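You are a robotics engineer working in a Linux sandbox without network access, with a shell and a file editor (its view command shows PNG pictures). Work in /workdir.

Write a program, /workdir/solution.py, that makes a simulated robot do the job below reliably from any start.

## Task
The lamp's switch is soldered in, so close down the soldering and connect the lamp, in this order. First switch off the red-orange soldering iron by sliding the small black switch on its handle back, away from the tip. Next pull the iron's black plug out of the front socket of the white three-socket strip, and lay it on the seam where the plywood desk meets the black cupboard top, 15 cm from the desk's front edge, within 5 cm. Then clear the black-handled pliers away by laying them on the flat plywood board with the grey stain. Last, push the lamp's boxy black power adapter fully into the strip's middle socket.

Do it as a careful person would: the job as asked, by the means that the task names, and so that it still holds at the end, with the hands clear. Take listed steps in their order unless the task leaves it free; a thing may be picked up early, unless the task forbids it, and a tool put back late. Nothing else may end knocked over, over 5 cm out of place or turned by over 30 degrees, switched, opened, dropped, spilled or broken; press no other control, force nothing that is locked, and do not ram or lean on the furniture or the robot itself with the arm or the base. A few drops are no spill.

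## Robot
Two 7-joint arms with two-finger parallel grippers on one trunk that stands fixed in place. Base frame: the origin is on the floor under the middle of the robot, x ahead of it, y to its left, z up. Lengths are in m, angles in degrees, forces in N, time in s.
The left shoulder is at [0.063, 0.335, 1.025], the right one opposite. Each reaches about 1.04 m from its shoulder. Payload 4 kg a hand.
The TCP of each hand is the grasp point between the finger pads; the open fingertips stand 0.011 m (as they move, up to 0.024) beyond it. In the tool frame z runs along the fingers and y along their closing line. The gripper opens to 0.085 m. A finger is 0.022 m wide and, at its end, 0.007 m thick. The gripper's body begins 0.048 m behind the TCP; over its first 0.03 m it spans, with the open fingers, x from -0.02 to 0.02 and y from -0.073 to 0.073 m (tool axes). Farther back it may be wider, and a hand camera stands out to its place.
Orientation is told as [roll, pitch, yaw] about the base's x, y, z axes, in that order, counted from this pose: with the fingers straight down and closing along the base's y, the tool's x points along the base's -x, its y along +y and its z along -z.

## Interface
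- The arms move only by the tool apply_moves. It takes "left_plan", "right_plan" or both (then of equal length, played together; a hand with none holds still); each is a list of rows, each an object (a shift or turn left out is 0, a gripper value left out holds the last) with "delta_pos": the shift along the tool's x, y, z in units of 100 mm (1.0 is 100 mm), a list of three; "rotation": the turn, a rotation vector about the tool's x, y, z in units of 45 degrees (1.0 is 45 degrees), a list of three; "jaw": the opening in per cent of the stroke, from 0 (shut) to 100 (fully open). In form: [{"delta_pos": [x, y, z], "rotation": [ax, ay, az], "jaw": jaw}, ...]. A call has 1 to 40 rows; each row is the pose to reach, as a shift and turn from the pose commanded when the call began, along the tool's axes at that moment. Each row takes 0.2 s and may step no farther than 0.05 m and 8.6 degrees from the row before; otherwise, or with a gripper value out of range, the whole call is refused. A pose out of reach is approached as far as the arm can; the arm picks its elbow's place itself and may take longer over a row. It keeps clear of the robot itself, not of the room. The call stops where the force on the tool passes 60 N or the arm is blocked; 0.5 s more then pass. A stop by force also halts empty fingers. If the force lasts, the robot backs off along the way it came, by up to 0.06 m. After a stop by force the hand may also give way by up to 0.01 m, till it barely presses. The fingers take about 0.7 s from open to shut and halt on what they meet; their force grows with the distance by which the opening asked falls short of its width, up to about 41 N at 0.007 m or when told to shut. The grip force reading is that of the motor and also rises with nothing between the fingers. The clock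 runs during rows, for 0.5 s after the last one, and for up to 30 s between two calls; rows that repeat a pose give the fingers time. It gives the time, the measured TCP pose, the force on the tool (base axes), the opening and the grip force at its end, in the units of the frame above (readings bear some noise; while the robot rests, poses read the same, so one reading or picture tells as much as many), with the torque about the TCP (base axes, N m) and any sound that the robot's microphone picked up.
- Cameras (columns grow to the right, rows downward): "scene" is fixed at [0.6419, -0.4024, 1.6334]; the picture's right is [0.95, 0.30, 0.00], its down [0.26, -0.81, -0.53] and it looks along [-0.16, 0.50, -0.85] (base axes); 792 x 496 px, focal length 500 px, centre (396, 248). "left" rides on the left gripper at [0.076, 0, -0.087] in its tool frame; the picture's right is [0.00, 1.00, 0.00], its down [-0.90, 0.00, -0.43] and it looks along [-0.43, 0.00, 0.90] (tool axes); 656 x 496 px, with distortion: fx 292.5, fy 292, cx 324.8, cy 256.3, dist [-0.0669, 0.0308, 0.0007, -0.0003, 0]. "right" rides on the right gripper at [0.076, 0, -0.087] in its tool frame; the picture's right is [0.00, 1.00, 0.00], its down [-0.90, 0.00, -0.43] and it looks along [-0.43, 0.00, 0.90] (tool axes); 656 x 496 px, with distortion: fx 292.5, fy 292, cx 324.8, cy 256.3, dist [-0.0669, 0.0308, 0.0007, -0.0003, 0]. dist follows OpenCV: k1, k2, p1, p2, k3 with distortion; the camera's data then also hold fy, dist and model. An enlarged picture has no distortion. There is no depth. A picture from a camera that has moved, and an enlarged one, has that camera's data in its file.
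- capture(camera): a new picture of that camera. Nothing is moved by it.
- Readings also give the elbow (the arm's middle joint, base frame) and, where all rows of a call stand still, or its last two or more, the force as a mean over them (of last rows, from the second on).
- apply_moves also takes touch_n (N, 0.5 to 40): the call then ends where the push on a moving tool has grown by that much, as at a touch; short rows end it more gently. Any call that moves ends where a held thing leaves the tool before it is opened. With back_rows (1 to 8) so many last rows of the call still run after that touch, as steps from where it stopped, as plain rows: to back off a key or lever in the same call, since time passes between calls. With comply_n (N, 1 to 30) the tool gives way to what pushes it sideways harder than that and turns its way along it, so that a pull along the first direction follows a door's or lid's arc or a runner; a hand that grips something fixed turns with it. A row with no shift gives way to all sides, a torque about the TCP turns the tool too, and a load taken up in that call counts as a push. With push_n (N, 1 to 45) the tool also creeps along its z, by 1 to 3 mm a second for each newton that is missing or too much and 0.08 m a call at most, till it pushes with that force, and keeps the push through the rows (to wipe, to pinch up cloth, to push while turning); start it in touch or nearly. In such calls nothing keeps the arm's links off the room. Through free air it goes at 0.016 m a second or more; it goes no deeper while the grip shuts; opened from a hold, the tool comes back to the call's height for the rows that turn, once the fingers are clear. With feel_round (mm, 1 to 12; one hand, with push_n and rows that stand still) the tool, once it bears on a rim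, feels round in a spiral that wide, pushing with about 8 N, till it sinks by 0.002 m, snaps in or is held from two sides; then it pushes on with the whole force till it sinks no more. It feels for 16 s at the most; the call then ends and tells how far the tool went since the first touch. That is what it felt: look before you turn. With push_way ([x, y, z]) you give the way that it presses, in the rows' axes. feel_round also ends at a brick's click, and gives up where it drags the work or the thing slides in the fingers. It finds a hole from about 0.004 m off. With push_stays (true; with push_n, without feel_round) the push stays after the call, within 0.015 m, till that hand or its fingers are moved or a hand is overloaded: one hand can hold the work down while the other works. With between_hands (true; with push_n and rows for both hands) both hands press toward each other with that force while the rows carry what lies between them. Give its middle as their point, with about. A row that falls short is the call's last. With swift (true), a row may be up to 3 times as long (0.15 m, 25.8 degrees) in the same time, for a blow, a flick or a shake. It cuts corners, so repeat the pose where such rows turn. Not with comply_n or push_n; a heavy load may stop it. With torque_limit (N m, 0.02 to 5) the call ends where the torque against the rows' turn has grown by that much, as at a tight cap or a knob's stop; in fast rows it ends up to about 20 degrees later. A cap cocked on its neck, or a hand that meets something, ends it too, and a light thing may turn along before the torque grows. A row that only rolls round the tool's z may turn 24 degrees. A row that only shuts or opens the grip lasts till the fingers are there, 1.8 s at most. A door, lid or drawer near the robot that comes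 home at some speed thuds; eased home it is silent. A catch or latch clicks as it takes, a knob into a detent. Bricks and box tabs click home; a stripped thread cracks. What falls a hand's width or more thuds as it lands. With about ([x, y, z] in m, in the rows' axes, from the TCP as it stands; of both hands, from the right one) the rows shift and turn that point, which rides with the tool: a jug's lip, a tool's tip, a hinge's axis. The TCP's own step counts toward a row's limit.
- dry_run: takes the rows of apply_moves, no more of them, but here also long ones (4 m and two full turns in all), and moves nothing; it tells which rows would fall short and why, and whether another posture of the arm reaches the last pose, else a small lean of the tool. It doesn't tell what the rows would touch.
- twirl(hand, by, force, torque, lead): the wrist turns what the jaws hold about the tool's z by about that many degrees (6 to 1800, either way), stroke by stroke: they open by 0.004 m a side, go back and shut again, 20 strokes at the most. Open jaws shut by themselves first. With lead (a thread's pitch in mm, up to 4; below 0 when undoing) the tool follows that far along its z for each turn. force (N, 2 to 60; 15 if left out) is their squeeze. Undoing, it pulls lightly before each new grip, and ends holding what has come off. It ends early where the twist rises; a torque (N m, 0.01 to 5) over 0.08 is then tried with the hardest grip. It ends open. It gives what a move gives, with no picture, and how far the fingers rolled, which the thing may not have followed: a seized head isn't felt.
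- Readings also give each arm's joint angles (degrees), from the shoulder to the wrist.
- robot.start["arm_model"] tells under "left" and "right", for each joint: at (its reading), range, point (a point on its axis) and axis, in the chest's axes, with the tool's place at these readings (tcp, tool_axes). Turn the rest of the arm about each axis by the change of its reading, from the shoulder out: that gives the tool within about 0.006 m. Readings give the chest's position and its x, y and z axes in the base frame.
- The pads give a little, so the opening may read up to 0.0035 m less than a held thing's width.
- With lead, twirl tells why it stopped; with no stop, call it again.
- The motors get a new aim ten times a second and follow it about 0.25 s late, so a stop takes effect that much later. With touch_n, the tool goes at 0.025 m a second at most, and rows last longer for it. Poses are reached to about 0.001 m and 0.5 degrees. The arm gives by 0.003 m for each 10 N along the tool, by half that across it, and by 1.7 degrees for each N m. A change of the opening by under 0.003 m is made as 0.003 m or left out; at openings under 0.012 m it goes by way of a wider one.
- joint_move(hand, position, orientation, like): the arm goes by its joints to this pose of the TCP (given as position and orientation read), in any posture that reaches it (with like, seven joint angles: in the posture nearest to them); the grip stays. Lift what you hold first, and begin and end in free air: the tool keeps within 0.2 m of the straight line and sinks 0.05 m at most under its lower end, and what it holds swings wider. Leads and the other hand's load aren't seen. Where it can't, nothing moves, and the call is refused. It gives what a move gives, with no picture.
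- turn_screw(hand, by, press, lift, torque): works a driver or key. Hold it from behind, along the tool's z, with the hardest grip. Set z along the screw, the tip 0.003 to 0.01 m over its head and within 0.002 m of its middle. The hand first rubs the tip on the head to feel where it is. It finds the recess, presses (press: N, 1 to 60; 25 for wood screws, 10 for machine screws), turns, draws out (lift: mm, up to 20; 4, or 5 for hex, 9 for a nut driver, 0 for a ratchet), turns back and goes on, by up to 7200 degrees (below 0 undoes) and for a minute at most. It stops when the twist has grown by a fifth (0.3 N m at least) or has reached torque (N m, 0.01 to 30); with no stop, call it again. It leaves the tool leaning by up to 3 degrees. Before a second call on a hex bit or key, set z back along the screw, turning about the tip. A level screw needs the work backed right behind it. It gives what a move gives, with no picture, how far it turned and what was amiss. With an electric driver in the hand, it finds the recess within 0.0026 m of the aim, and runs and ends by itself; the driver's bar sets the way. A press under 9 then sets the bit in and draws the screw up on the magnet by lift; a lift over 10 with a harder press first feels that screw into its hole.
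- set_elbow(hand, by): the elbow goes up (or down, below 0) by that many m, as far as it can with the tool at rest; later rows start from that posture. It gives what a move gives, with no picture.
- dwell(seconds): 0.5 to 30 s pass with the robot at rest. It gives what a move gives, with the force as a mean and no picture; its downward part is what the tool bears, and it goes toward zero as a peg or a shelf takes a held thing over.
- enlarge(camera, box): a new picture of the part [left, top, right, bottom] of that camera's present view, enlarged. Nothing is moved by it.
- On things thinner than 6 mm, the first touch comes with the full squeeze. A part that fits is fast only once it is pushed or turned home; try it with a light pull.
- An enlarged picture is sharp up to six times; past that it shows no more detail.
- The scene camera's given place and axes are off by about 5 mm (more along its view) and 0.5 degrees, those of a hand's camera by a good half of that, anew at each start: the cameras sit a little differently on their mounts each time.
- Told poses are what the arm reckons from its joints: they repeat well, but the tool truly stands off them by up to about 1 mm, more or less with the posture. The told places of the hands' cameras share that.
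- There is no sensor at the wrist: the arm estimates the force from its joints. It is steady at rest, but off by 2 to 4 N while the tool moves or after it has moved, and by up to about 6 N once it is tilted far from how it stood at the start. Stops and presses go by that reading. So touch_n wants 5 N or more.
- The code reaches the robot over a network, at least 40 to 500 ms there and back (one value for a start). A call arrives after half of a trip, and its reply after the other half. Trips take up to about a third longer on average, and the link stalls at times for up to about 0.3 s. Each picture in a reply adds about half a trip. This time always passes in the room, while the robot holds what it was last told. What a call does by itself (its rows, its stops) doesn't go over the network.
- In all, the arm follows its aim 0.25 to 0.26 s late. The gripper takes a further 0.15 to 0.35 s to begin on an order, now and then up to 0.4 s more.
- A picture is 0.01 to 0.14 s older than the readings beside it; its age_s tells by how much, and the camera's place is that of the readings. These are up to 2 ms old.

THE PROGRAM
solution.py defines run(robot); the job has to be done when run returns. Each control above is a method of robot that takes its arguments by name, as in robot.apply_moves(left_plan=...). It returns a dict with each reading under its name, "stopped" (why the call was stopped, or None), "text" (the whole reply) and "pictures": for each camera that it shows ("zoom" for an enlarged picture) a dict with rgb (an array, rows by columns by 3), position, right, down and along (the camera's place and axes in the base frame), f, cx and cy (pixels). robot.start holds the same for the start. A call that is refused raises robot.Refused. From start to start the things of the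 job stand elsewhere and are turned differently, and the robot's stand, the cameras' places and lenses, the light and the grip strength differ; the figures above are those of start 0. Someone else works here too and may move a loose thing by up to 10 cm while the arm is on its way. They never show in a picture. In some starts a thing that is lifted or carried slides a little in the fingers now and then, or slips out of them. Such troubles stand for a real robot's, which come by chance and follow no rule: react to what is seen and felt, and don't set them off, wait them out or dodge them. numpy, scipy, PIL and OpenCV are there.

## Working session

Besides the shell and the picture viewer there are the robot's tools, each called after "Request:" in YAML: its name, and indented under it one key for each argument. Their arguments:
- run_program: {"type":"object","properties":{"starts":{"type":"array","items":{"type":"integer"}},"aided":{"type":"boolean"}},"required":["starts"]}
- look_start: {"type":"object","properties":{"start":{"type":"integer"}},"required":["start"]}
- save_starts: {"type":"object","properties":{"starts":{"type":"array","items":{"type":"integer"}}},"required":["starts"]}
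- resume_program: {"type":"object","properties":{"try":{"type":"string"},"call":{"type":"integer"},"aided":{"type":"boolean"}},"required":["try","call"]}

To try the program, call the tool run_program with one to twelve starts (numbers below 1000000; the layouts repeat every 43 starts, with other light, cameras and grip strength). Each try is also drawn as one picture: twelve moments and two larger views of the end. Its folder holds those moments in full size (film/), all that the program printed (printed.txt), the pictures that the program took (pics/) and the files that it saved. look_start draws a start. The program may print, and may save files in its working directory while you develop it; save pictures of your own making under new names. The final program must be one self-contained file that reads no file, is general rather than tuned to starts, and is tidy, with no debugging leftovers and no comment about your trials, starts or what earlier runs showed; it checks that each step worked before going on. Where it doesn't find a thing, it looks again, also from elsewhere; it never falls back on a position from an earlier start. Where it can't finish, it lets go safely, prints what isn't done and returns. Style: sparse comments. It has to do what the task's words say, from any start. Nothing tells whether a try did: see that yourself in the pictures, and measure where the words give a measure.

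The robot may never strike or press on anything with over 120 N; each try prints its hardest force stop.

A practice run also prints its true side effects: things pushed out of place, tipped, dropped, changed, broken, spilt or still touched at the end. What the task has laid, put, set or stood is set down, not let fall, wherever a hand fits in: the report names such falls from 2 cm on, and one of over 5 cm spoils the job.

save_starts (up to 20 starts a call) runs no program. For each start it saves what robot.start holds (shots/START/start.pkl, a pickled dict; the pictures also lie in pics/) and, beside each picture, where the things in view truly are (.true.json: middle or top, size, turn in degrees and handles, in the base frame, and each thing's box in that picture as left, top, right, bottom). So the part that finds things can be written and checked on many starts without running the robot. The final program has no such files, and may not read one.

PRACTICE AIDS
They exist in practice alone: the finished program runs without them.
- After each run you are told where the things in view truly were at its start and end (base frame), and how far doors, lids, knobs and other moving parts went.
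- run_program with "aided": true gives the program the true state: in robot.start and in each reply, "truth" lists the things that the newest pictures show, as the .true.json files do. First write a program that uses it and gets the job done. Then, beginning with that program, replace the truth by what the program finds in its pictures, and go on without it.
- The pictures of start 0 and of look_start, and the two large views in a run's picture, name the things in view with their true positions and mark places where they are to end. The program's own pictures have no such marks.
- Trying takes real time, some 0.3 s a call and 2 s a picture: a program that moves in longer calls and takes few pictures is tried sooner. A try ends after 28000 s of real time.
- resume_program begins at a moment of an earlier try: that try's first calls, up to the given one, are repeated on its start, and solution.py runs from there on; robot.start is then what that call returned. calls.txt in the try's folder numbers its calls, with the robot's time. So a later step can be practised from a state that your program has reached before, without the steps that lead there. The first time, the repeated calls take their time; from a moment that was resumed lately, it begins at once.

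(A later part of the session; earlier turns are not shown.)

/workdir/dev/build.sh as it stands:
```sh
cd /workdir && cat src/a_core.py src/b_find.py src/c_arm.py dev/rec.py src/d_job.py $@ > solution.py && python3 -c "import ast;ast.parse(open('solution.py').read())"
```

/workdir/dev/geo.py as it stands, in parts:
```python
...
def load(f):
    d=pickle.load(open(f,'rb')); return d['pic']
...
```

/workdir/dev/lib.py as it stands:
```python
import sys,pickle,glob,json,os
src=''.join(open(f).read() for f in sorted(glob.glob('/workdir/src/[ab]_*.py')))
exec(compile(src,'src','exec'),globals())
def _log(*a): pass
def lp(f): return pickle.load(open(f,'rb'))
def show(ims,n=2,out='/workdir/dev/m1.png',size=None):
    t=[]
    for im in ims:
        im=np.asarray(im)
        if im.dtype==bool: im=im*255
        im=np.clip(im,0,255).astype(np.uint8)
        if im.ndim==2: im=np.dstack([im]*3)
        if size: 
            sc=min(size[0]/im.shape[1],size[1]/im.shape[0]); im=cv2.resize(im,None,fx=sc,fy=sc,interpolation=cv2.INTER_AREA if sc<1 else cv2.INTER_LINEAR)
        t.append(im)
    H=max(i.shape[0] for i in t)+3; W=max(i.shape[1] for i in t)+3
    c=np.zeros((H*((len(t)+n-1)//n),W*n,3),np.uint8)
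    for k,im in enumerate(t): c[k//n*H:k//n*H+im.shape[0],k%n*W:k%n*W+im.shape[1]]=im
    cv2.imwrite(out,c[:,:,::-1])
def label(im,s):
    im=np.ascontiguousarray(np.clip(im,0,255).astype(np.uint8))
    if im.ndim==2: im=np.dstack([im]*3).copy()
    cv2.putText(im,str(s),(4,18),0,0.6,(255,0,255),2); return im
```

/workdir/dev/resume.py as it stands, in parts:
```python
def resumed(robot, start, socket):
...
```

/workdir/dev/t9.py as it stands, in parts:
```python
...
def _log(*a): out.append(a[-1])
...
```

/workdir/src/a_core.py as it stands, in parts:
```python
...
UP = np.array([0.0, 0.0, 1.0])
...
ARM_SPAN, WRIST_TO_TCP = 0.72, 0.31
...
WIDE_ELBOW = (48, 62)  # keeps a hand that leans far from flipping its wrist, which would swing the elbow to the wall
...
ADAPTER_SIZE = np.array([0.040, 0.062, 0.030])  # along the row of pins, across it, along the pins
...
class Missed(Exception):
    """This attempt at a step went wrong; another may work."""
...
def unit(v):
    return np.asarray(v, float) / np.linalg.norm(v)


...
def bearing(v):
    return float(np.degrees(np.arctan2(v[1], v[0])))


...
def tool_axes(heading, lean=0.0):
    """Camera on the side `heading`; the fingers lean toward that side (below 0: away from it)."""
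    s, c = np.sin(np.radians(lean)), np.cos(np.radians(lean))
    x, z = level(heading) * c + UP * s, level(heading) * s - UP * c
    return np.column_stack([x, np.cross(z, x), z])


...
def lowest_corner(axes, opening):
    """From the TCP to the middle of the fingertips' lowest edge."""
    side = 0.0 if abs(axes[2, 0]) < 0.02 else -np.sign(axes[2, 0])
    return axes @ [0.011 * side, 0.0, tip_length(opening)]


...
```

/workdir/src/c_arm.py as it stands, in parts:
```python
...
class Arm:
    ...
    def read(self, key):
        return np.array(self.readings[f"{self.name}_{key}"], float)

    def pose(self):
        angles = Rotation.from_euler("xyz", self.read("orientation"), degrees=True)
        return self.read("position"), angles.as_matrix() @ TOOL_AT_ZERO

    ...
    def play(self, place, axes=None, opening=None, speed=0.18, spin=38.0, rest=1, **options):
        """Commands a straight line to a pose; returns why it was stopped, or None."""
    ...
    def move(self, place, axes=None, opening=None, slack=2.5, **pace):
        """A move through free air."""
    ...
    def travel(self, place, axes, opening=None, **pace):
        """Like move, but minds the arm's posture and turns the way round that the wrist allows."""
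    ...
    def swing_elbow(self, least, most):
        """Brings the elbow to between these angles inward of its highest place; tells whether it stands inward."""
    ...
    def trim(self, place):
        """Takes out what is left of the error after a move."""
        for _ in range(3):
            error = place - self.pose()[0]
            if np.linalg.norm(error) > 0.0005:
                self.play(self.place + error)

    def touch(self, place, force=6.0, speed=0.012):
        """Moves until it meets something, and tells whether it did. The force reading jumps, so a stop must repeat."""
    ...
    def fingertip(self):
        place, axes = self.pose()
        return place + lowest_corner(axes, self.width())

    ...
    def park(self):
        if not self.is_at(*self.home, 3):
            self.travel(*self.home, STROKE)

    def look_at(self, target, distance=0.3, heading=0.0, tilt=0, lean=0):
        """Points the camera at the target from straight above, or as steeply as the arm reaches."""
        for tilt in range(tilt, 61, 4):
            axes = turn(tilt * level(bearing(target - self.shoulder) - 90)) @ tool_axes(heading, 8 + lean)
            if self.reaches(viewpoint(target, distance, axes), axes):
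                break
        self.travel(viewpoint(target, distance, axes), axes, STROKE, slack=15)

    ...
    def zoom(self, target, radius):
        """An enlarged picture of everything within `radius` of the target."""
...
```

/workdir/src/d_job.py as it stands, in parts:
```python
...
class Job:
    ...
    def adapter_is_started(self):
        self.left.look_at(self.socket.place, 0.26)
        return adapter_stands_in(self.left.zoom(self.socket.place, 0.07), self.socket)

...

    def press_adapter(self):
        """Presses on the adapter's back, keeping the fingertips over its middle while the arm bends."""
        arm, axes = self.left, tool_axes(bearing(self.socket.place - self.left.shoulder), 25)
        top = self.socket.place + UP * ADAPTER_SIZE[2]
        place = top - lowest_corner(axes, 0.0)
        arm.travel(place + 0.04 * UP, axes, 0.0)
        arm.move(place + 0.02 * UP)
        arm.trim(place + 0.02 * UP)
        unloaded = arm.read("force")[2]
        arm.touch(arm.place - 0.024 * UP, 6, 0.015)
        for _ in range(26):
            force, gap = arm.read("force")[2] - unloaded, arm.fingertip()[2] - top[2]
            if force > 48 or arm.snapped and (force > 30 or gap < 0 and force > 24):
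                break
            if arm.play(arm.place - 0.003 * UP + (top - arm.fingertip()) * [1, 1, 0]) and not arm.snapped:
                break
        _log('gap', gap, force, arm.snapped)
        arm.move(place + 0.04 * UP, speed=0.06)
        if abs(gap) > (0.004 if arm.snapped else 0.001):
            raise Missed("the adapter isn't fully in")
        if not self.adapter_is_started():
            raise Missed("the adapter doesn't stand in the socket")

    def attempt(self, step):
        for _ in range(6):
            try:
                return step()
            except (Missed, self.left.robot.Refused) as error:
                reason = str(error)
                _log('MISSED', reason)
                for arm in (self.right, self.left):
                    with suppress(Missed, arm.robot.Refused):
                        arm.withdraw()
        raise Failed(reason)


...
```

```bash
cd /workdir && cat dev/resume.py; echo ---; cat dev/cfg.py; python3 - <<'EOF'
import json,numpy as np
for n in (177,201):
    print(json.load(open(f'runs/036_start147/pics/{n}_zoom.json')))
EOF
```

```text
def resumed(robot, start, socket):
    S = pickle.load(open(f'/workdir/shots/{start}/start.pkl', 'rb'))
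    robot.start.setdefault('arm_model', S['arm_model'])
    robot.start['pictures'] = S['pictures']
    job = Job(robot)
    job.desk = 0.75
    job.socket = SimpleNamespace(place=np.array(socket), along=level(0))
    job.plug_place = job.front = job.socket.place - [0.09, 0, 0]
    job.seam = SimpleNamespace(place=job.socket.place + [-0.146, -0.072, -0.03], across=level(90))
    return job
---

SOCKET=[0.745,0.36,0.78]; DROPS=[0.66,0.3,0.3]
{'position': [0.4739, 0.3172, 1.0777], 'right': [0.0024, -1.0, -0.002], 'down': [-0.9537, -0.0029, 0.3006], 'along': [-0.3006, 0.0013, -0.9537], 'f': 1262.2, 'cx': 331.2, 'cy': 654.3, 'age_s': 0.037}
{'position': [0.6978, 0.3606, 1.0417], 'right': [0.0006, -1.0, 0.0024], 'down': [-0.956, 0.0002, 0.2932], 'along': [-0.2932, -0.0025, -0.956], 'f': 864.7, 'cx': 330.2, 'cy': 519.3, 'age_s': 0.031}
```

```bash
cd /workdir && ls shots | tr '\n' ' '; cat > dev/ex15.py <<'EOF'

def run(robot):
    R = robot.start
    _log({k: v for k, v in R.items() if k.startswith('left') or k == 'stopped'})
    _log(R['text'][-400:])
    job = resumed(robot, 18, [0.695, 0.36, 0.78]); arm = job.left
    def ang():
        place, axes = arm.pose()
        line = unit(place - WRIST_TO_TCP * axes[:, 2] - arm.shoulder)
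        up = unit(UP - line[2] * line)
        basis = np.array([up, arm.side * np.cross(line, up)])
        return bearing(basis @ (arm.read("elbow") - arm.shoulder))
    _log('elbow angle', ang())
    _log(arm.swing_elbow(*WIDE_ELBOW))
    _log('elbow angle', ang())
EOF
sh dev/build.sh dev/resume.py dev/ex15.py
```

```text
0 1 10 11 12 13 14 15 16 17 18 19 2 20 21 22 23 24 25 26 27 28 29 3 30 31 32 33 34 35 36 37 38 39 4 40 41 42 43 44 49 5 6 7 8 9 
```

Request:
resume_program:
  try: "036_start147"
  call: 150

```text
start 147: the program ran to its end; ended at 312 s after 1 calls; force stops 0; side effects: adapter is still touched; picture: runs/037_start147/film.png
truly, at the start (base frame, m): soldering iron switch middle [0.418, 0.046, 0.784], slid to 0.007 (shut 0.0, open 0.007); soldering iron plug middle [0.605, 0.36, 0.783], turned -180.0 degrees; flat-nose pliers middle [0.524, -0.199, 0.756], turned -90.0 degrees; plywood offcut middle [0.68, 0.12, 0.759], turned -90.0 degrees; lamp power adapter middle [0.466, 0.325, 0.77], turned -58.0 degrees; socket middle [0.695, 0.36, 0.776], turned 180.0 degrees; soldering iron middle [0.42, 0.061, 0.766], turned -96.0 degrees; wired switch rocker middle [0.392, -0.129, 0.765], turned to -8.0 degrees (shut -8.0, open 8.0); wired rocker switch middle [0.398, -0.122, 0.759], turned -36.0 degrees; lamp return wire middle [0.433, -0.089, 0.754]; switch wire middle [0.435, -0.094, 0.755]; threaded heat-shrink sleeve middle [0.459, -0.089, 0.757], turned -147.0 degrees; threaded heat-shrink sleeve middle [0.455, -0.085, 0.753], turned -164.0 degrees; lamp lead fork middle [0.477, -0.071, 0.756], turned -131.0 degrees; solder spool middle [0.524, 0.007, 0.763], turned -20.0 degrees; supply return wire middle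 [0.381, -0.107, 0.737]
truly, at the end (base frame, m): soldering iron switch middle [0.419, 0.053, 0.784], slid to 0.0 (shut 0.0, open 0.007); soldering iron plug middle [0.548, 0.288, 0.771], turned 180.0 degrees; flat-nose pliers middle [0.656, 0.119, 0.774], turned -9.0 degrees; plywood offcut middle [0.68, 0.12, 0.759], turned -90.0 degrees; lamp power adapter middle [0.466, 0.327, 0.845], turned -156.0 degrees; socket middle [0.695, 0.36, 0.776], turned 180.0 degrees; soldering iron cord middle [0.514, 0.456, 0.756]; soldering iron middle [0.42, 0.061, 0.766], turned -97.0 degrees; solder wire middle [0.51, 0.066, 0.751]; supply lead middle [0.393, 0.122, 0.66]; heat gun plug middle [0.785, 0.36, 0.783], turned 180.0 degrees; solder spool middle [0.524, 0.007, 0.763], turned -20.0 degrees; pliers handle middle [0.716, 0.104, 0.773], turned to 41.1 degrees (shut 0.0, open 44.0); pine drawer middle [0.598, 0.51, 0.619], slid to 0.0 (shut 0.0, open 0.36); spare rocker switch middle [0.556, -0.4, 0.76], turned -65.0 degrees; wooden stick middle [0.46, -0.39, 0.752], turned -76.0 degrees
truly, parts that move: soldering iron switch slides from 0 (shut) to 7 (open) mm: 7 at the start, -0 to 7 on the way, 0 at the end; wired switch rocker turns from -8 (shut) to 8 (open) degrees: -8 at the start, -8 to -8 on the way, -8 at the end; pliers handle turns from 0 (shut) to 44 (open) degrees: 41 at the start, 41 to 41.1 on the way, 41.1 at the end; spare switch rocker turns from -8 (shut) to 8 (open) degrees: -8 at the start, -8 to -8 on the way, -8 at the end; heat gun switch slides from 0 (shut) to 9 (open) mm: 0 at the start, 0 to 0 on the way, 0 at the end; pine drawer slides from 0 (shut) to 360 (open) mm: 0 at the start, 0 to 0 on the way, 0 at the end
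```

```bash
cd /workdir && cp dev/sol_036.py solution.py; cat runs/037_start147/log.txt | cut -c1-900; cat dev/el.py | head -60
```

```text
{'stopped': None, 'left_position': [0.4809, 0.3085, 0.8672], 'left_orientation': [-0.3, -32.0, 129.6], 'left_force': [0.2, 0.2, -4.0], 'left_wrist_torque': [0.18, 0.19, -0.04], 'left_grip_width': 0.0621, 'left_grip_force': 40.6, 'left_joint angles': [44.7, 55.2, 55.8, 84.3, -17.4, 79.8, 60.7], 'left_elbow': [0.3131, 0.091, 1.2609], "left joints allow a turn about the tool's z of": [180.0, -270.0]}
: [0.1, 12.3, 179.9]
right_force: [0.7, -1.2, 3.0]
right_wrist_torque: [0.34, 0.05, -0.09]
right_grip_width: 0.0851
right_grip_force: 0.1
right_joint angles: [-9.7, 9.5, -17.1, 87.9, 4.5, 70.9, -7.9]
right_elbow: [0.125, -0.3471, 1.44]
left joints allow a turn about the tool's z of: [180.0, -270.0]
chest position: [0.0, 0.0001, 1.025]
chest axes: [[1.0, 0.0, 0.0], [0.0, 1.0, 0.0], [0.0, 0.0, 1.0]]
elbow angle 43.28391293498184
    set_elbow left [0.4807, 0.3088, 0.8664] [-0.2, -32.1, 129.6] F [-1.7, 1.1, -0.4] w 0.0621 j [-14, 63, -65, 82, 55, 104, -5] el [0.42, 0.43, 1.22] 
False
elbow angle -55.37282594401401
exec(open('/workdir/dev/lib.py').read())
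import re,ast,collections
def parse(l):
    m=re.match(r'\s+(\w+) left (\[.*?\]) (\[.*?\]) F .* j (\[.*?\]) el (\[.*?\])',l)
    if not m: return None
    p,o,j,e=(np.array(ast.literal_eval(m[k]),float) for k in (2,3,4,5))
    ax=Rotation.from_euler('xyz',o,degrees=True).as_matrix()@TOOL_AT_ZERO; sh=np.array([0.063,0.335,1.025])
    line=unit(p-0.31*ax[:,2]-sh); up=unit(UP-line[2]*line); el=np.array([up,np.cross(line,up)])@(e-sh)
    return m[1],bearing(el),np.linalg.norm(el),p,j,e
n=collections.Counter()
for d in sorted(glob.glob('runs/02[3-9]_*')+glob.glob('runs/03*_*')):
    prev=None
    for i,l in enumerate(open(d+'/log.txt')):
        c=parse(l)
        if not c: continue
        if c[0]=='set_elbow' and prev:
            n[('down' if c[5][2]<prev[5][2] else 'up', 'over' if c[1]<0<prev[1] else 'ok')]+=1
            if c[1]<0<prev[1]: print(d[5:],i,round(prev[1]),round(c[1]),prev[4],prev[3])
        prev=c
print(n)
```

View /workdir/runs/037_start147/film.png

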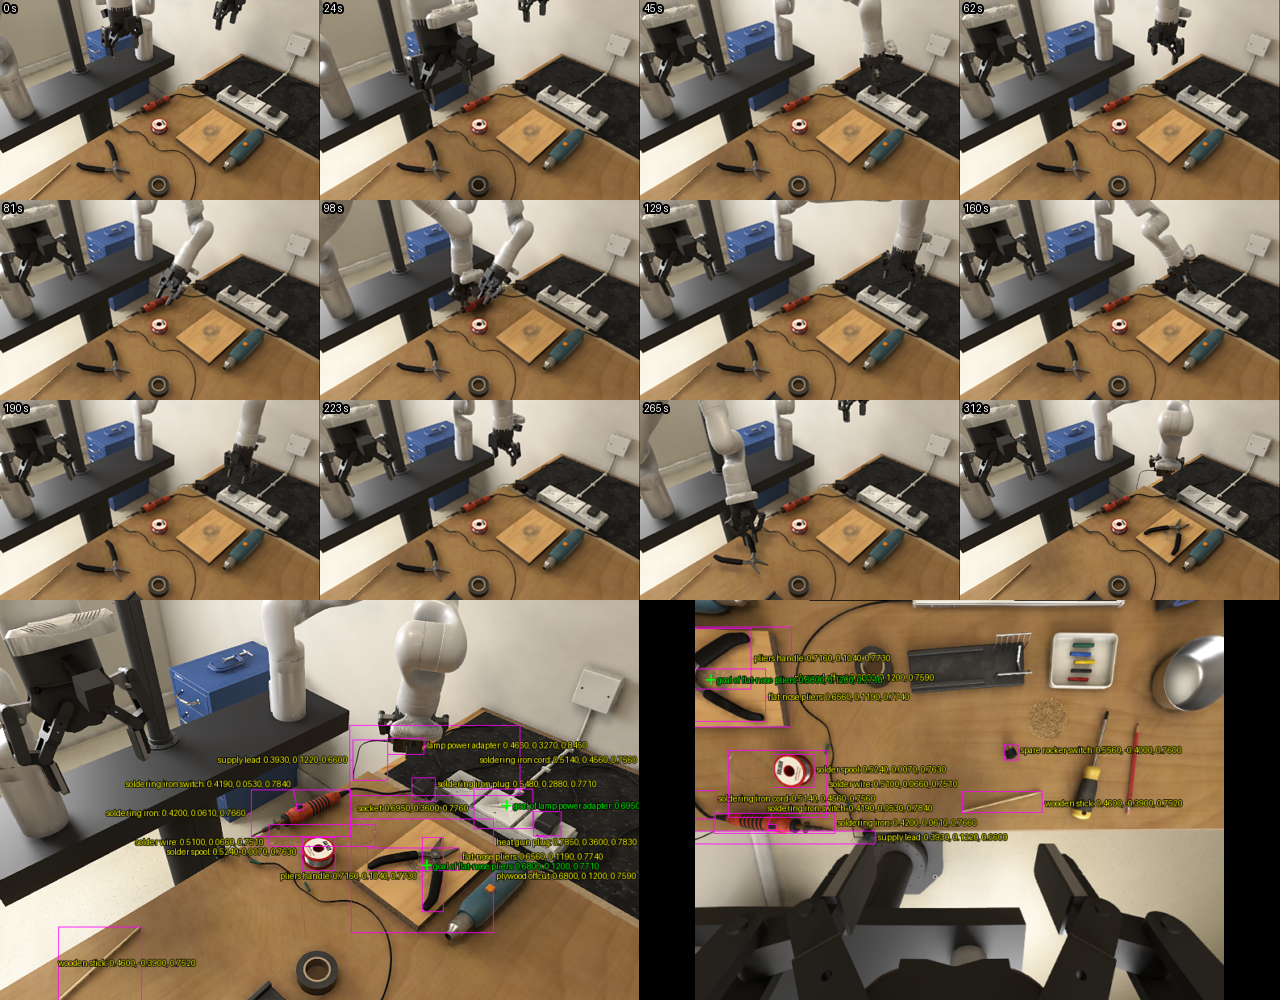

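```bash
cd /workdir && cat > dev/ex16.py <<'EOF'

def run(robot):
    job = resumed(robot, 14, [0.745, 0.26, 0.78]); arm = job.left
    arm.robot = robot
    def truth(r): 
        for o in r.get('truth', []):
            if 'adapter' in o['name'] or 'socket' == o['name'] or 'gun plug' in o['name']: _log('TRUTH', o)
    truth(robot.capture(camera='scene'))
    top = job.socket.place + UP * 0.03
    unloaded = 0
    _log('tip gap', arm.fingertip()[2] - top[2], arm.read('force'))
    _log(robot.start['text'][-300:])
    arm.move(arm.place + 0.05 * UP, speed=0.06)
    truth(robot.capture(camera='scene'))
    arm.look_at(job.socket.place, 0.15, 0, 60)
    arm.zoom(job.socket.place, 0.04)
    truth(robot.capture(camera='scene'))
EOF
sh dev/build.sh dev/resume.py dev/ex16.py
```

```text
(no output)
```

Request:
resume_program:
  try: "036_start143"
  call: 193
  aided: true

```text
start 143: the program crashed; ended at 343 s after 4 calls; force stops 0; side effects: none; picture: runs/038_start143/film.png
truly, at the start (base frame, m): soldering iron plug middle [0.655, 0.26, 0.783], turned -180.0 degrees; flat-nose pliers middle [0.574, -0.299, 0.756], turned -90.0 degrees; plywood offcut middle [0.73, 0.02, 0.759], turned -90.0 degrees; lamp power adapter middle [0.516, 0.225, 0.77], turned -58.0 degrees; socket middle [0.745, 0.26, 0.776], turned 180.0 degrees; wood filler tub middle [-0.001, 0.522, 1.255], turned -1.0 degrees; wired rocker switch middle [0.448, -0.222, 0.759], turned -36.0 degrees; wooden stick middle [0.51, -0.49, 0.752], turned -76.0 degrees
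truly, at the end (base frame, m): soldering iron switch middle [0.469, -0.047, 0.784], slid to 0.0 (shut 0.0, open 0.007); soldering iron plug middle [0.594, 0.188, 0.771], turned 177.0 degrees; flat-nose pliers middle [0.705, 0.021, 0.774], turned -9.0 degrees; plywood offcut middle [0.73, 0.02, 0.759], turned -90.0 degrees; lamp power adapter middle [0.745, 0.26, 0.787], turned 0.0 degrees; socket middle [0.745, 0.26, 0.776], turned 180.0 degrees; heat gun plug middle [0.835, 0.26, 0.783], turned 180.0 degrees; soldering iron cord middle [0.564, 0.356, 0.756]; heat gun cord middle [0.879, 0.409, 0.757]; heat gun middle [0.85, 0.033, 0.772], turned -90.0 degrees; heat gun switch middle [0.85, 0.035, 0.797], slid to 0.0 (shut 0.0, open 0.009); pliers handle middle [0.763, 0.005, 0.773], turned to 39.8 degrees (shut 0.0, open 44.0); supply lead middle [0.52, 0.031, 0.74]; wired switch rocker middle [0.445, -0.232, 0.766], turned to -8.0 degrees (shut -8.0, open 8.0); wired rocker switch middle [0.449, -0.224, 0.759], turned -34.0 degrees; solder wire middle [0.56, -0.034, 0.751]
truly, parts that move: pliers handle turns from 0 (shut) to 44 (open) degrees: 41 at the start, 39.7 to 41 on the way, 39.8 at the end; heat gun switch slides from 0 (shut) to 9 (open) mm: 0 at the start, 0 to 0 on the way, 0 at the end; soldering iron switch slides from 0 (shut) to 7 (open) mm: 0 at the start, 0 to 0 on the way, 0 at the end; wired switch rocker turns from -8 (shut) to 8 (open) degrees: -8 at the start, -8 to -8 on the way, -8 at the end
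Traceback (most recent call last):
  File "solution.py", line 1193, in run
    arm.move(arm.place + 0.05 * UP, speed=0.06)
    ~~~~~~~~^^^^^^^^^^^^^^^^^^^^^^^^^^^^^^^^^^^
  File "solution.py", line 618, in move
    raise Missed(f"the {self.name} hand didn't get to its place")
<run_path>.Missed: the left hand didn't get to its place
```

```bash
cd /workdir && cp dev/sol_036.py solution.py; cat runs/038_start143/log.txt | cut -c1-420; ls runs/038_start143/pics | tail -12; grep -h "^gap" runs/032_*/log.txt runs/028_*/log.txt
```

```text
TRUTH {'name': 'lamp power adapter', 'centre': [0.745, 0.26, 0.787], 'size': [0.04, 0.062, 0.048], 'yaw': 0.0, 'tilt': 2, 'foot_top_z': [0.762, 0.812]}
TRUTH {'name': 'socket', 'centre': [0.745, 0.26, 0.776], 'size': [0.084, 0.084, 0.008], 'yaw': 180.0, 'tilt': 0, 'foot_top_z': [0.772, 0.78]}
TRUTH {'name': 'heat gun plug', 'centre': [0.835, 0.26, 0.783], 'size': [0.036, 0.04, 0.042], 'yaw': 180.0, 'tilt': 0, 'foot_top_z': [0.762, 0.804]}
tip gap 0.000250690952118382 [10.2 -2.9 29.3]
_grip_force: 0.1
right_joint angles: [-10.3, 9.8, -17.4, 87.5, 4.2, 71.2, -7.3]
right_elbow: [0.1279, -0.348, 1.44]
left joints allow a turn about the tool's z of: [160.0, -230.0]
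chest position: [-0.0004, -0.0001, 1.0249]
chest axes: [[1.0, 0.0, 0.0005], [0.0, 1.0, 0.0003], [-0.0005, -0.0003, 1.0]]
    apply_moves left [0.7327, 0.2581, 0.8555] [0.2, 24.9, 173.9] F [0.3, -0.8, 0.2] w 0.0 j [-155, -50, -140, 82, -52, 40, 39] el [0.35, 0.18, 1.29] 
    apply_moves left [0.7325, 0.2582, 0.855] [0.2, 24.9, 173.9] F [0.3, -0.9, 0.3] w 0.0 j [-155, -50, -140, 82, -52, 40, 39] el [0.35, 0.18, 1.29] 
    apply_moves left [0.7326, 0.2582, 0.8551] [0.2, 24.9, 173.9] F [0.4, -0.8, 0.2] w 0.0 j [-155, -50, -140, 82, -52, 40, 39] el [0.35, 0.18, 1.29] 
230_scene.json
230_scene.png
gap -0.0005833037351354875 25.5 True
gap -0.0016523133478841823 25.2 True
gap 0.0038939737922278894 25.8 True
gap 0.0007855684209149283 33.0 True
gap 0.003401839572859222 23.7 True
gap -0.00030775700200191825 26.4 True
gap -0.0024335608792824814 28.5 True
gap -0.0015618155579759652 26.3 True
gap -0.0014646644440551304 28.7 True
gap -0.001361424110434717 26.4 True
gap -0.0004907341966066125 24.900000000000002 True
gap -0.0014380650678229578 25.3 True
gap -0.00018235838782565406 24.099999999999998 True
gap -0.0012508235764515652 25.0 True
gap -0.0003879301667895074 33.199999999999996 True
gap -0.0002980667542314963 29.700000000000003 True
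gap 0.000645075980726384 32.0 True
gap -5.8573974942244256e-05 27.2 True
gap 9.802583425022604e-05 31.599999999999998 True
gap -0.00020629205038091847 25.4 True
```

```bash
cd /workdir && cat > dev/ex16.py <<'EOF'

def run(robot):
    job = resumed(robot, 14, [0.745, 0.26, 0.78]); arm = job.left
    def truth():
        for o in robot.capture(camera='scene').get('truth', []):
            if 'adapter' in o['name']: _log('TRUTH', o)
    truth()
    try: job.press_adapter()
    except Missed as e: _log('MISSED', e)
    truth()
    arm.look_at(job.socket.place + 0.01 * UP, 0.17, 0, 56)
    arm.zoom(job.socket.place + 0.01 * UP, 0.04)
    axes = tool_axes(bearing(job.socket.place - arm.shoulder), 25)
    for off in ([0, 0, 0], [0.012, 0, 0], [-0.012, 0, 0]):
        top = job.socket.place + UP * ADAPTER_SIZE[2] + off
        place = top - lowest_corner(axes, 0.0)
        arm.travel(place + 0.04 * UP, axes, 0.0); arm.move(place + 0.01 * UP); arm.trim(place + 0.01 * UP)
        unloaded = arm.read("force")[2]
        arm.touch(arm.place - 0.014 * UP, 6, 0.015)
        for _ in range(12):
            if arm.read("force")[2] - unloaded > 42: break
            if arm.play(arm.place - 0.003 * UP + (top - arm.fingertip()) * [1, 1, 0]): break
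        _log('gap', arm.fingertip()[2] - top[2]); truth()
        arm.move(place + 0.04 * UP, speed=0.06); truth()
EOF
sh dev/build.sh dev/resume.py dev/ex16.py
```

```text
(no output)
```

Request:
resume_program:
  try: "036_start143"
  call: 176
  aided: true

```text
start 143: the program ran to its end; ended at 417 s after 91 calls; force stops 0; side effects: none; picture: runs/039_start143/film.png
truly, at the start (base frame, m): soldering iron plug middle [0.655, 0.26, 0.783], turned -180.0 degrees; flat-nose pliers middle [0.574, -0.299, 0.756], turned -90.0 degrees; plywood offcut middle [0.73, 0.02, 0.759], turned -90.0 degrees; lamp power adapter middle [0.516, 0.225, 0.77], turned -58.0 degrees; socket middle [0.745, 0.26, 0.776], turned 180.0 degrees; wood filler tub middle [-0.001, 0.522, 1.255], turned -1.0 degrees; wired rocker switch middle [0.448, -0.222, 0.759], turned -36.0 degrees; wooden stick middle [0.51, -0.49, 0.752], turned -76.0 degrees
truly, at the end (base frame, m): soldering iron switch middle [0.469, -0.047, 0.784], slid to 0.0 (shut 0.0, open 0.007); soldering iron plug middle [0.594, 0.188, 0.771], turned 177.0 degrees; flat-nose pliers middle [0.705, 0.021, 0.774], turned -9.0 degrees; plywood offcut middle [0.73, 0.02, 0.759], turned -90.0 degrees; lamp power adapter middle [0.746, 0.26, 0.786], turned 0.0 degrees; socket middle [0.745, 0.26, 0.776], turned 180.0 degrees; heat gun plug middle [0.835, 0.26, 0.783], turned 180.0 degrees; soldering iron cord middle [0.564, 0.356, 0.756]; heat gun cord middle [0.879, 0.409, 0.757]; heat gun middle [0.85, 0.033, 0.772], turned -90.0 degrees; heat gun switch middle [0.85, 0.035, 0.797], slid to 0.0 (shut 0.0, open 0.009); pliers handle middle [0.763, 0.005, 0.773], turned to 39.8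 degrees (shut 0.0, open 44.0); supply lead middle [0.52, 0.031, 0.74]; wired switch rocker middle [0.445, -0.232, 0.766], turned to -8.0 degrees (shut -8.0, open 8.0); wired rocker switch middle [0.449, -0.224, 0.759], turned -34.0 degrees; switch wire middle [0.485, -0.194, 0.754]
truly, parts that move: pliers handle turns from 0 (shut) to 44 (open) degrees: 41 at the start, 39.7 to 41 on the way, 39.8 at the end; heat gun switch slides from 0 (shut) to 9 (open) mm: 0 at the start, 0 to 0 on the way, 0 at the end; soldering iron switch slides from 0 (shut) to 7 (open) mm: 0 at the start, 0 to 0 on the way, 0 at the end; wired switch rocker turns from -8 (shut) to 8 (open) degrees: -8 at the start, -8 to -8 on the way, -8 at the end
```

```bash
cd /workdir && cp dev/sol_036.py solution.py; sed -E 's/ j \[[^]]*\] el \[[^]]*\]//' runs/039_start143/log.txt | cut -c1-200; ls runs/039_start143/pics | grep zoom
```

```text
TRUTH {'name': 'lamp power adapter', 'centre': [0.743, 0.26, 0.791], 'size': [0.04, 0.062, 0.048], 'yaw': 0.0, 'tilt': 6, 'foot_top_z': [0.764, 0.817]}
    apply_moves left [0.7454, 0.2599, 0.8773] [-0.4, 25.0, 173.5] F [1.5, -1.5, -0.6] w 0.0 
    apply_moves left [0.7448, 0.2598, 0.8569] [-0.4, 25.0, 173.5] F [-1.1, -1.2, -1.2] w 0.0 
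    apply_moves left [0.7454, 0.2599, 0.857] [-0.4, 25.0, 173.5] F [-1.4, -0.3, -1.3] w 0.0 
    apply_moves left [0.7444, 0.2602, 0.8559] [-0.4, 25.0, 173.5] F [-1.4, 0.1, -0.9] w 0.0 
    apply_moves left [0.7448, 0.2598, 0.8566] [-0.4, 25.0, 173.5] F [-1.0, -0.1, -0.9] w 0.0 
    apply_moves left [0.7453, 0.26, 0.841] [-0.4, 25.0, 173.6] F [-0.1, -1.5, -1.2] w 0.0 stopped in row 9 (left hand): TOUCH; the commanded pose now lies on the row's line, as far along as the tool g
    apply_moves left [0.7454, 0.2599, 0.8409] [-0.4, 24.9, 173.5] F [-0.5, -0.5, -1.9] w 0.0 stopped in row 4 (left hand): TOUCH; the commanded pose now lies on the row's line, as far along as the too
    apply_moves left [0.7452, 0.2606, 0.8406] [-0.3, 25.2, 173.6] F [0.4, -0.9, 2.2] w 0.0 
    apply_moves left [0.7453, 0.2604, 0.8406] [-0.4, 25.2, 173.6] F [-1.9, -0.2, 6.3] w 0.0 
    apply_moves left [0.7456, 0.2601, 0.8405] [-0.5, 25.5, 173.5] F [-1.0, 0.3, 8.7] w 0.0 
    apply_moves left [0.7457, 0.2603, 0.8406] [-0.5, 25.8, 173.5] F [-0.3, -0.3, 11.3] w 0.0 
    apply_moves left [0.7457, 0.2602, 0.8405] [-0.6, 26.1, 173.5] F [0.9, 0.2, 13.3] w 0.0 
    apply_moves left [0.7458, 0.2602, 0.8404] [-0.6, 26.4, 173.6] F [0.8, 0.1, 16.3] w 0.0 
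    apply_moves left [0.7439, 0.2604, 0.8377] [-0.7, 26.3, 173.6] F [1.1, 1.6, 16.3] w 0.0 
    apply_moves left [0.7459, 0.2602, 0.8366] [-0.7, 26.7, 173.6] F [2.5, 2.5, 19.1] w 0.0 heard: snap
    apply_moves left [0.7459, 0.2602, 0.8365] [-0.8, 27.1, 173.6] F [4.1, 2.4, 22.3] w 0.0 
    apply_moves left [0.7457, 0.2603, 0.8365] [-0.6, 27.5, 173.5] F [7.4, 2.8, 24.9] w 0.0 
    apply_moves left [0.7455, 0.2603, 0.8364] [-0.7, 27.8, 173.5] F [8.9, 2.7, 27.4] w 0.0 
    apply_moves left [0.7454, 0.2607, 0.8363] [-0.7, 28.3, 173.5] F [11.3, 2.1, 29.5] w 0.0 
gap -4.484973596563524e-05 30.4 True
    apply_moves left [0.7452, 0.2601, 0.8766] [-0.1, 25.0, 173.4] F [-0.5, -0.1, -1.7] w 0.0 
    apply_moves left [0.683, 0.2601, 0.9431] [-0.3, 8.2, 179.9] F [0.3, 0.9, -1.6] w 0.0853 
    PIC v000__leftz [('on plug', [0.594, 0.188, 0.771], 177.0, 2), (' pliers', [0.705, 0.021, 0.774], -9.0, 0), (' offcut', [0.73, 0.02, 0.759], -90.0, 0), ('adapter', [0.745, 0.26, 0.787], 0.0, 2), (
TRUTH {'name': 'lamp power adapter', 'centre': [0.745, 0.26, 0.787], 'size': [0.04, 0.062, 0.048], 'yaw': 0.0, 'tilt': 2, 'foot_top_z': [0.762, 0.811]}
    set_elbow left [0.6832, 0.2603, 0.9431] [-0.3, 8.2, 179.9] F [0.7, 0.2, -0.4] w 0.0853 
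    apply_moves left [0.6518, 0.2648, 0.7893] [13.7, 64.5, -170.3] F [2.1, -1.2, 14.9] w 0.0857 
    apply_moves left [0.6518, 0.2648, 0.7893] [13.6, 64.5, -170.3] F [2.7, -1.4, 13.9] w 0.0853 
    apply_moves left [0.6518, 0.2648, 0.7893] [13.6, 64.5, -170.3] F [2.6, -1.5, 13.8] w 0.0853 
    PIC v001__leftz [('on plug', [0.594, 0.188, 0.771], 177.0, 2), (' pliers', [0.705, 0.021, 0.774], -9.0, 0), (' offcut', [0.73, 0.02, 0.759], -90.0, 0), ('adapter', [0.745, 0.26, 0.787], 0.0, 2), (
    set_elbow left [0.6518, 0.2645, 0.789] [13.8, 64.4, -170.2] F [1.6, -2.6, 14.4] w 0.0853 
    apply_moves left [0.7455, 0.2604, 0.8757] [-0.2, 25.2, 173.6] F [-0.9, -0.5, -0.6] w 0.0 
    apply_moves left [0.7452, 0.2605, 0.8461] [-0.1, 25.3, 173.7] F [-0.2, -1.6, -1.3] w 0.0 
    apply_moves left [0.7452, 0.2604, 0.8463] [-0.2, 25.3, 173.7] F [-0.2, -1.6, -1.3] w 0.0 
    apply_moves left [0.7445, 0.2597, 0.8465] [-0.1, 25.4, 173.7] F [0.9, -1.9, -0.8] w 0.0 
    apply_moves left [0.7442, 0.2596, 0.8365] [-0.2, 25.3, 173.7] F [0.1, -1.2, 0.8] w 0.0 stopped in row 5 (left hand): TOUCH; the commanded pose now lies on the row's line, as far along as the tool 
    apply_moves left [0.7444, 0.2596, 0.8364] [-0.1, 25.5, 173.7] F [-2.2, -1.0, 6.2] w 0.0 
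    apply_moves left [0.7459, 0.2598, 0.8359] [-0.1, 25.7, 173.7] F [-3.1, -1.3, 8.1] w 0.0 
    apply_moves left [0.7458, 0.2598, 0.8359] [-0.1, 26.0, 173.7] F [-1.5, -2.2, 10.5] w 0.0 
    apply_moves left [0.7458, 0.2599, 0.8358] [0.0, 26.0, 173.7] F [-0.2, -2.2, 13.3] w 0.0 
    apply_moves left [0.7454, 0.26, 0.8357] [0.0, 26.2, 173.7] F [0.4, -2.2, 17.2] w 0.0 
    apply_moves left [0.7453, 0.2596, 0.836] [0.0, 26.5, 173.7] F [1.9, -3.0, 20.2] w 0.0 
    apply_moves left [0.7452, 0.2595, 0.8358] [0.1, 26.8, 173.7] F [3.1, -3.4, 23.1] w 0.0 
    apply_moves left [0.745, 0.2596, 0.8358] [0.1, 27.1, 173.7] F [4.2, -4.7, 26.4] w 0.0 
    apply_moves left [0.7449, 0.2596, 0.8358] [0.1, 27.4, 173.7] F [5.5, -5.4, 29.6] w 0.0 
    apply_moves left [0.7448, 0.2597, 0.8357] [0.2, 27.6, 173.7] F [4.6, -6.5, 33.4] w 0.0 
    apply_moves left [0.7448, 0.2601, 0.8354] [0.3, 27.9, 173.8] F [4.7, -6.5, 36.5] w 0.0 
    apply_moves left [0.7447, 0.2601, 0.8354] [0.3, 28.1, 173.7] F [4.8, -5.8, 39.4] w 0.0 
    apply_moves left [0.7451, 0.2607, 0.8354] [0.3, 28.4, 173.7] F [-0.8, -1.4, 1.9] w 0.0 stops so far: 1 ~ stopped in row 2 (left hand): the arm was blocked; the commanded pose is now the measured o
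gap -0.0009431426564521228
TRUTH {'name': 'lamp power adapter', 'centre': [0.745, 0.26, 0.786], 'size': [0.04, 0.062, 0.048], 'yaw': 0.0, 'tilt': 0, 'foot_top_z': [0.762, 0.81]}
    apply_moves left [0.7445, 0.26, 0.876] [0.3, 28.4, 173.7] F [0.7, -1.0, -1.2] w 0.0 stops so far: 1
TRUTH {'name': 'lamp power adapter', 'centre': [0.745, 0.26, 0.786], 'size': [0.04, 0.062, 0.048], 'yaw': 0.0, 'tilt': 0, 'foot_top_z': [0.762, 0.81]}
    set_elbow left [0.7447, 0.2597, 0.8761] [0.3, 28.4, 173.7] F [0.5, -1.0, -2.6] w 0.0 stops so far: 1
    apply_moves left [0.7565, 0.2601, 0.8757] [0.2, 24.8, 173.7] F [1.0, -0.9, -1.1] w 0.0 stops so far: 1
    apply_moves left [0.7568, 0.2595, 0.8449] [0.2, 24.8, 173.7] F [0.7, -1.5, -1.0] w 0.0 stops so far: 1
    apply_moves left [0.7565, 0.2604, 0.8474] [0.2, 24.9, 173.7] F [1.0, -0.5, -0.8] w 0.0 stops so far: 1
    apply_moves left [0.7567, 0.2593, 0.8465] [0.2, 24.9, 173.7] F [-0.6, -0.7, -1.9] w 0.0 stops so far: 1
    apply_moves left [0.7574, 0.2606, 0.8464] [0.2, 24.9, 173.7] F [-1.1, -1.8, -2.6] w 0.0 stops so far: 1
    apply_moves left [0.7568, 0.2606, 0.8356] [0.2, 24.8, 173.7] F [-0.7, -0.7, 0.6] w 0.0 stops so far: 1 ~ stopped in row 5 (left hand): TOUCH; the commanded pose now lies on the row's line, as far 
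    apply_moves left [0.7569, 0.2604, 0.8356] [0.2, 25.0, 173.7] F [-1.7, -0.9, 3.8] w 0.0 stops so far: 1
    apply_moves left [0.7569, 0.2605, 0.8355] [0.2, 25.0, 173.7] F [-3.4, -0.9, 7.8] w 0.0 stops so far: 1
    apply_moves left [0.7569, 0.2604, 0.8355] [0.2, 25.1, 173.7] F [-5.8, -0.1, 11.9] w 0.0 stops so far: 1
    apply_moves left [0.7568, 0.2604, 0.8355] [0.2, 25.1, 173.7] F [-7.7, 0.0, 15.8] w 0.0 stops so far: 1
    apply_moves left [0.7568, 0.2605, 0.8355] [0.2, 25.2, 173.7] F [-9.2, -0.2, 19.5] w 0.0 stops so far: 1
    apply_moves left [0.7568, 0.2604, 0.8354] [0.2, 25.3, 173.7] F [-11.6, 0.8, 23.4] w 0.0 stops so far: 1
    apply_moves left [0.7567, 0.2604, 0.8354] [0.1, 25.5, 173.7] F [-12.2, 0.6, 26.5] w 0.0 stops so far: 1
    apply_moves left [0.7567, 0.2604, 0.8354] [0.1, 25.6, 173.7] F [-13.8, 0.6, 30.4] w 0.0 stops so far: 1
    apply_moves left [0.7567, 0.2605, 0.8354] [0.2, 25.7, 173.7] F [-15.6, 0.7, 33.9] w 0.0 stops so far: 1
    apply_moves left [0.7568, 0.2604, 0.8354] [0.1, 25.7, 173.7] F [-18.1, 1.5, 38.2] w 0.0 stops so far: 1
    apply_moves left [0.7568, 0.2604, 0.8354] [0.1, 25.9, 173.7] F [-18.3, 2.1, 40.8] w 0.0 stops so far: 1
gap -0.0009941734844610695
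TRUTH {'name': 'lamp power adapter', 'centre': [0.746, 0.26, 0.786], 'size': [0.04, 0.062, 0.048], 'yaw': 0.0, 'tilt': 0, 'foot_top_z': [0.762, 0.81]}
    apply_moves left [0.7571, 0.2598, 0.877] [0.0, 24.9, 173.8] F [-1.1, -0.8, -0.1] w 0.0 stops so far: 1
TRUTH {'name': 'lamp power adapter', 'centre': [0.746, 0.26, 0.786], 'size': [0.04, 0.062, 0.048], 'yaw': 0.0, 'tilt': 0, 'foot_top_z': [0.762, 0.81]}
    apply_moves left [0.7325, 0.2595, 0.8763] [0.1, 24.9, 173.8] F [-0.6, -0.2, -1.5] w 0.0 stops so far: 1
    apply_moves left [0.7327, 0.26, 0.847] [0.1, 24.9, 173.7] F [0.0, -1.6, -2.1] w 0.0 stops so far: 1
    apply_moves left [0.7332, 0.2592, 0.846] [0.1, 24.9, 173.7] F [0.5, -1.8, -0.7] w 0.0 stops so far: 1
    apply_moves left [0.7327, 0.26, 0.8462] [0.1, 24.9, 173.8] F [0.4, -1.7, -0.6] w 0.0 stops so far: 1
    apply_moves left [0.732, 0.2598, 0.836] [0.1, 24.9, 173.8] F [0.6, -0.5, 0.9] w 0.0 stops so far: 1 ~ stopped in row 5 (left hand): TOUCH; the commanded pose now lies on the row's line, as far alo
    apply_moves left [0.7332, 0.2597, 0.8357] [0.1, 25.0, 173.7] F [-0.9, -0.9, 4.2] w 0.0 stops so far: 1
    apply_moves left [0.7331, 0.2597, 0.8356] [0.2, 25.1, 173.7] F [-2.5, -1.0, 8.2] w 0.0 stops so far: 1
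    apply_moves left [0.733, 0.2598, 0.8356] [0.3, 25.3, 173.7] F [-3.6, -2.0, 11.9] w 0.0 stops so far: 1
    apply_moves left [0.7329, 0.2598, 0.8356] [0.2, 25.5, 173.7] F [-4.3, -2.0, 15.1] w 0.0 stops so far: 1
    apply_moves left [0.7327, 0.2598, 0.8353] [0.2, 25.5, 173.7] F [-6.1, -2.0, 18.8] w 0.0 stops so far: 1
    apply_moves left [0.7326, 0.2598, 0.8356] [0.3, 25.7, 173.7] F [-7.2, -2.7, 22.6] w 0.0 stops so far: 1
    apply_moves left [0.7327, 0.2598, 0.8356] [0.4, 25.7, 173.8] F [-10.9, -3.1, 27.2] w 0.0 stops so far: 1
    apply_moves left [0.7326, 0.2599, 0.8356] [0.5, 25.8, 173.8] F [-12.0, -3.9, 31.6] w 0.0 stops so far: 1
    apply_moves left [0.7326, 0.2599, 0.8355] [0.6, 25.9, 173.8] F [-13.6, -4.0, 35.2] w 0.0 stops so far: 1
    apply_moves left [0.7325, 0.2599, 0.8355] [0.6, 26.0, 173.8] F [-15.4, -4.1, 39.4] w 0.0 stops so far: 1
    apply_moves left [0.7325, 0.26, 0.8355] [0.7, 26.2, 173.8] F [-16.2, -4.9, 43.3] w 0.0 stops so far: 1
gap -0.0008891581481701438
TRUTH {'name': 'lamp power adapter', 'centre': [0.746, 0.26, 0.786], 'size': [0.04, 0.062, 0.048], 'yaw': 0.0, 'tilt': 0, 'foot_top_z': [0.762, 0.81]}
    apply_moves left [0.7333, 0.26, 0.8767] [0.1, 24.9, 173.7] F [-0.5, 0.1, -0.4] w 0.0 stops so far: 1
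TRUTH {'name': 'lamp power adapter', 'centre': [0.746, 0.26, 0.786], 'size': [0.04, 0.062, 0.048], 'yaw': 0.0, 'tilt': 0, 'foot_top_z': [0.762, 0.81]}
211_zoom.json
211_zoom.png
235_zoom.json
235_zoom.png
241_zoom.json
241_zoom.png
```

```bash
cd /workdir && for d in runs/02[0-9]_* runs/03[3-5]_*; do [ -f $d/log.txt ] || continue; g=$(grep -h "^gap" $d/log.txt | tail -1 | cut -c1-60); [ -n "$g" ] || continue; a=$(grep "PIC" $d/log.txt | grep -o "('adapter', \[[^]]*\], [-0-9.]*, [0-9]*)" | tail -2 | tr '\n' ' '); [ -n "$a" ] && echo "$(basename $d) $a $g"; done
```

```text
023_start12 ('adapter', [0.695, 0.36, 0.791], 0.0, 3) ('adapter', [0.695, 0.36, 0.786], 0.0, 0)  gap -0.0016417015055655293 32.9 True
023_start13 ('adapter', [0.794, 0.31, 0.792], 0.0, 4) ('adapter', [0.795, 0.31, 0.786], 0.0, 1)  gap -0.0005540141190457648 28.2 True
023_start3 ('adapter', [0.796, 0.36, 0.792], 0.0, 2) ('adapter', [0.795, 0.36, 0.786], 0.0, 0)  gap 0.0003215856591123334 33.9 True
023_start30 ('adapter', [0.746, 0.26, 0.791], 0.0, 3) ('adapter', [0.745, 0.26, 0.786], 0.0, 1)  gap -8.221525403917518e-05 31.5 True
033_start131 ('adapter', [0.795, 0.26, 0.791], 0.0, 1) ('adapter', [0.795, 0.26, 0.786], 0.0, 0)  gap -0.00018932634741763987 24.1 True
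```

```bash
cd /workdir && python3 - <<'EOF'
p='src/d_job.py'; s=open(p).read()
a=s.index('    def press_adapter(self):'); b=s.index('    def attempt(self, step):')
new='''    def press_adapter(self):
        for _ in range(2):  # the second press takes out any lean
            gap = self.press_on(self.socket.place + UP * ADAPTER_SIZE[2])
        if abs(gap) > (0.004 if self.left.snapped else 0.001):
            raise Missed("the adapter isn't fully in")
        if not self.adapter_is_started():
            raise Missed("the adapter doesn't stand in the socket")

    def press_on(self, top):
        """Keeps the shut fingertips over a point while the arm bends; tells how far above it they end."""
        arm, axes = self.left, tool_axes(bearing(top - self.left.shoulder), 25)
        place = top - lowest_corner(axes, 0.0)
        arm.travel(place + 0.04 * UP, axes, 0.0)
        arm.move(place + 0.02 * UP)
        arm.trim(place + 0.02 * UP)
        unloaded = arm.read("force")[2]
        arm.touch(arm.place - 0.024 * UP, 6, 0.015)
        for _ in range(26):
            force, gap = arm.read("force")[2] - unloaded, arm.fingertip()[2] - top[2]
            if force > 48 or arm.snapped and (force > 30 or gap < 0 and force > 24):
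                break
            if arm.play(arm.place - 0.003 * UP + (top - arm.fingertip()) * [1, 1, 0]) and not arm.snapped:
                break
        _log('gap', gap, force, arm.snapped)
        arm.move(place + 0.04 * UP, speed=0.06)
        return gap

'''
open(p,'w').write(s[:a]+new+s[b:])
EOF
cat > dev/ex16.py <<'EOF'

def run(robot):
    job = resumed(robot, 14, [0.745, 0.26, 0.78]); arm = job.left
    def truth():
        for o in robot.capture(camera='scene').get('truth', []):
            if 'adapter' in o['name']: _log('TRUTH', o)
    old = job.press_on
    def press_on(top):
        g = old(top); truth(); return g
    job.press_on = press_on
    truth()
    job.attempt(job.press_adapter); job.left.park(); truth()
EOF
sh dev/build.sh dev/resume.py dev/ex16.py
```

```text
(no output)
```

Request:
resume_program:
  try: "036_start143"
  call: 176
  aided: true

```text
start 143: the program ran to its end; ended at 362 s after 42 calls; force stops 0; side effects: none; picture: runs/040_start143/film.png
truly, at the start (base frame, m): soldering iron plug middle [0.655, 0.26, 0.783], turned -180.0 degrees; flat-nose pliers middle [0.574, -0.299, 0.756], turned -90.0 degrees; plywood offcut middle [0.73, 0.02, 0.759], turned -90.0 degrees; lamp power adapter middle [0.516, 0.225, 0.77], turned -58.0 degrees; socket middle [0.745, 0.26, 0.776], turned 180.0 degrees; wood filler tub middle [-0.001, 0.522, 1.255], turned -1.0 degrees; wired rocker switch middle [0.448, -0.222, 0.759], turned -36.0 degrees; wooden stick middle [0.51, -0.49, 0.752], turned -76.0 degrees
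truly, at the end (base frame, m): soldering iron switch middle [0.469, -0.047, 0.784], slid to 0.0 (shut 0.0, open 0.007); soldering iron plug middle [0.594, 0.188, 0.771], turned 177.0 degrees; flat-nose pliers middle [0.705, 0.021, 0.774], turned -9.0 degrees; plywood offcut middle [0.73, 0.02, 0.759], turned -90.0 degrees; lamp power adapter middle [0.745, 0.26, 0.786], turned 0.0 degrees; socket middle [0.745, 0.26, 0.776], turned 180.0 degrees; wired switch rocker middle [0.445, -0.232, 0.766], turned to -8.0 degrees (shut -8.0, open 8.0); wired rocker switch middle [0.449, -0.224, 0.759], turned -34.0 degrees; soldering iron cord middle [0.564, 0.356, 0.756]; switch wire middle [0.485, -0.194, 0.754]; lamp return wire middle [0.484, -0.19, 0.756]; threaded heat-shrink sleeve middle [0.509, -0.19, 0.755], turned -148.0 degrees; threaded heat-shrink sleeve middle [0.504, -0.186, 0.752], turned -165.0 degrees; lamp lead fork middle [0.527, -0.172, 0.755], turned -131.0 degrees; supply return wire middle [0.427, -0.206, 0.747]; loose heat-shrink sleeve middle [0.613, -0.156, 0.752], turned -18.0 degrees
truly, parts that move: soldering iron switch slides from 0 (shut) to 7 (open) mm: 0 at the start, 0 to 0 on the way, 0 at the end; pliers handle turns from 0 (shut) to 44 (open) degrees: 39.8 at the start, 39.8 to 39.8 on the way, 39.8 at the end; heat gun switch slides from 0 (shut) to 9 (open) mm: 0 at the start, 0 to 0 on the way, 0 at the end; wired switch rocker turns from -8 (shut) to 8 (open) degrees: -8 at the start, -8 to -8 on the way, -8 at the end
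```

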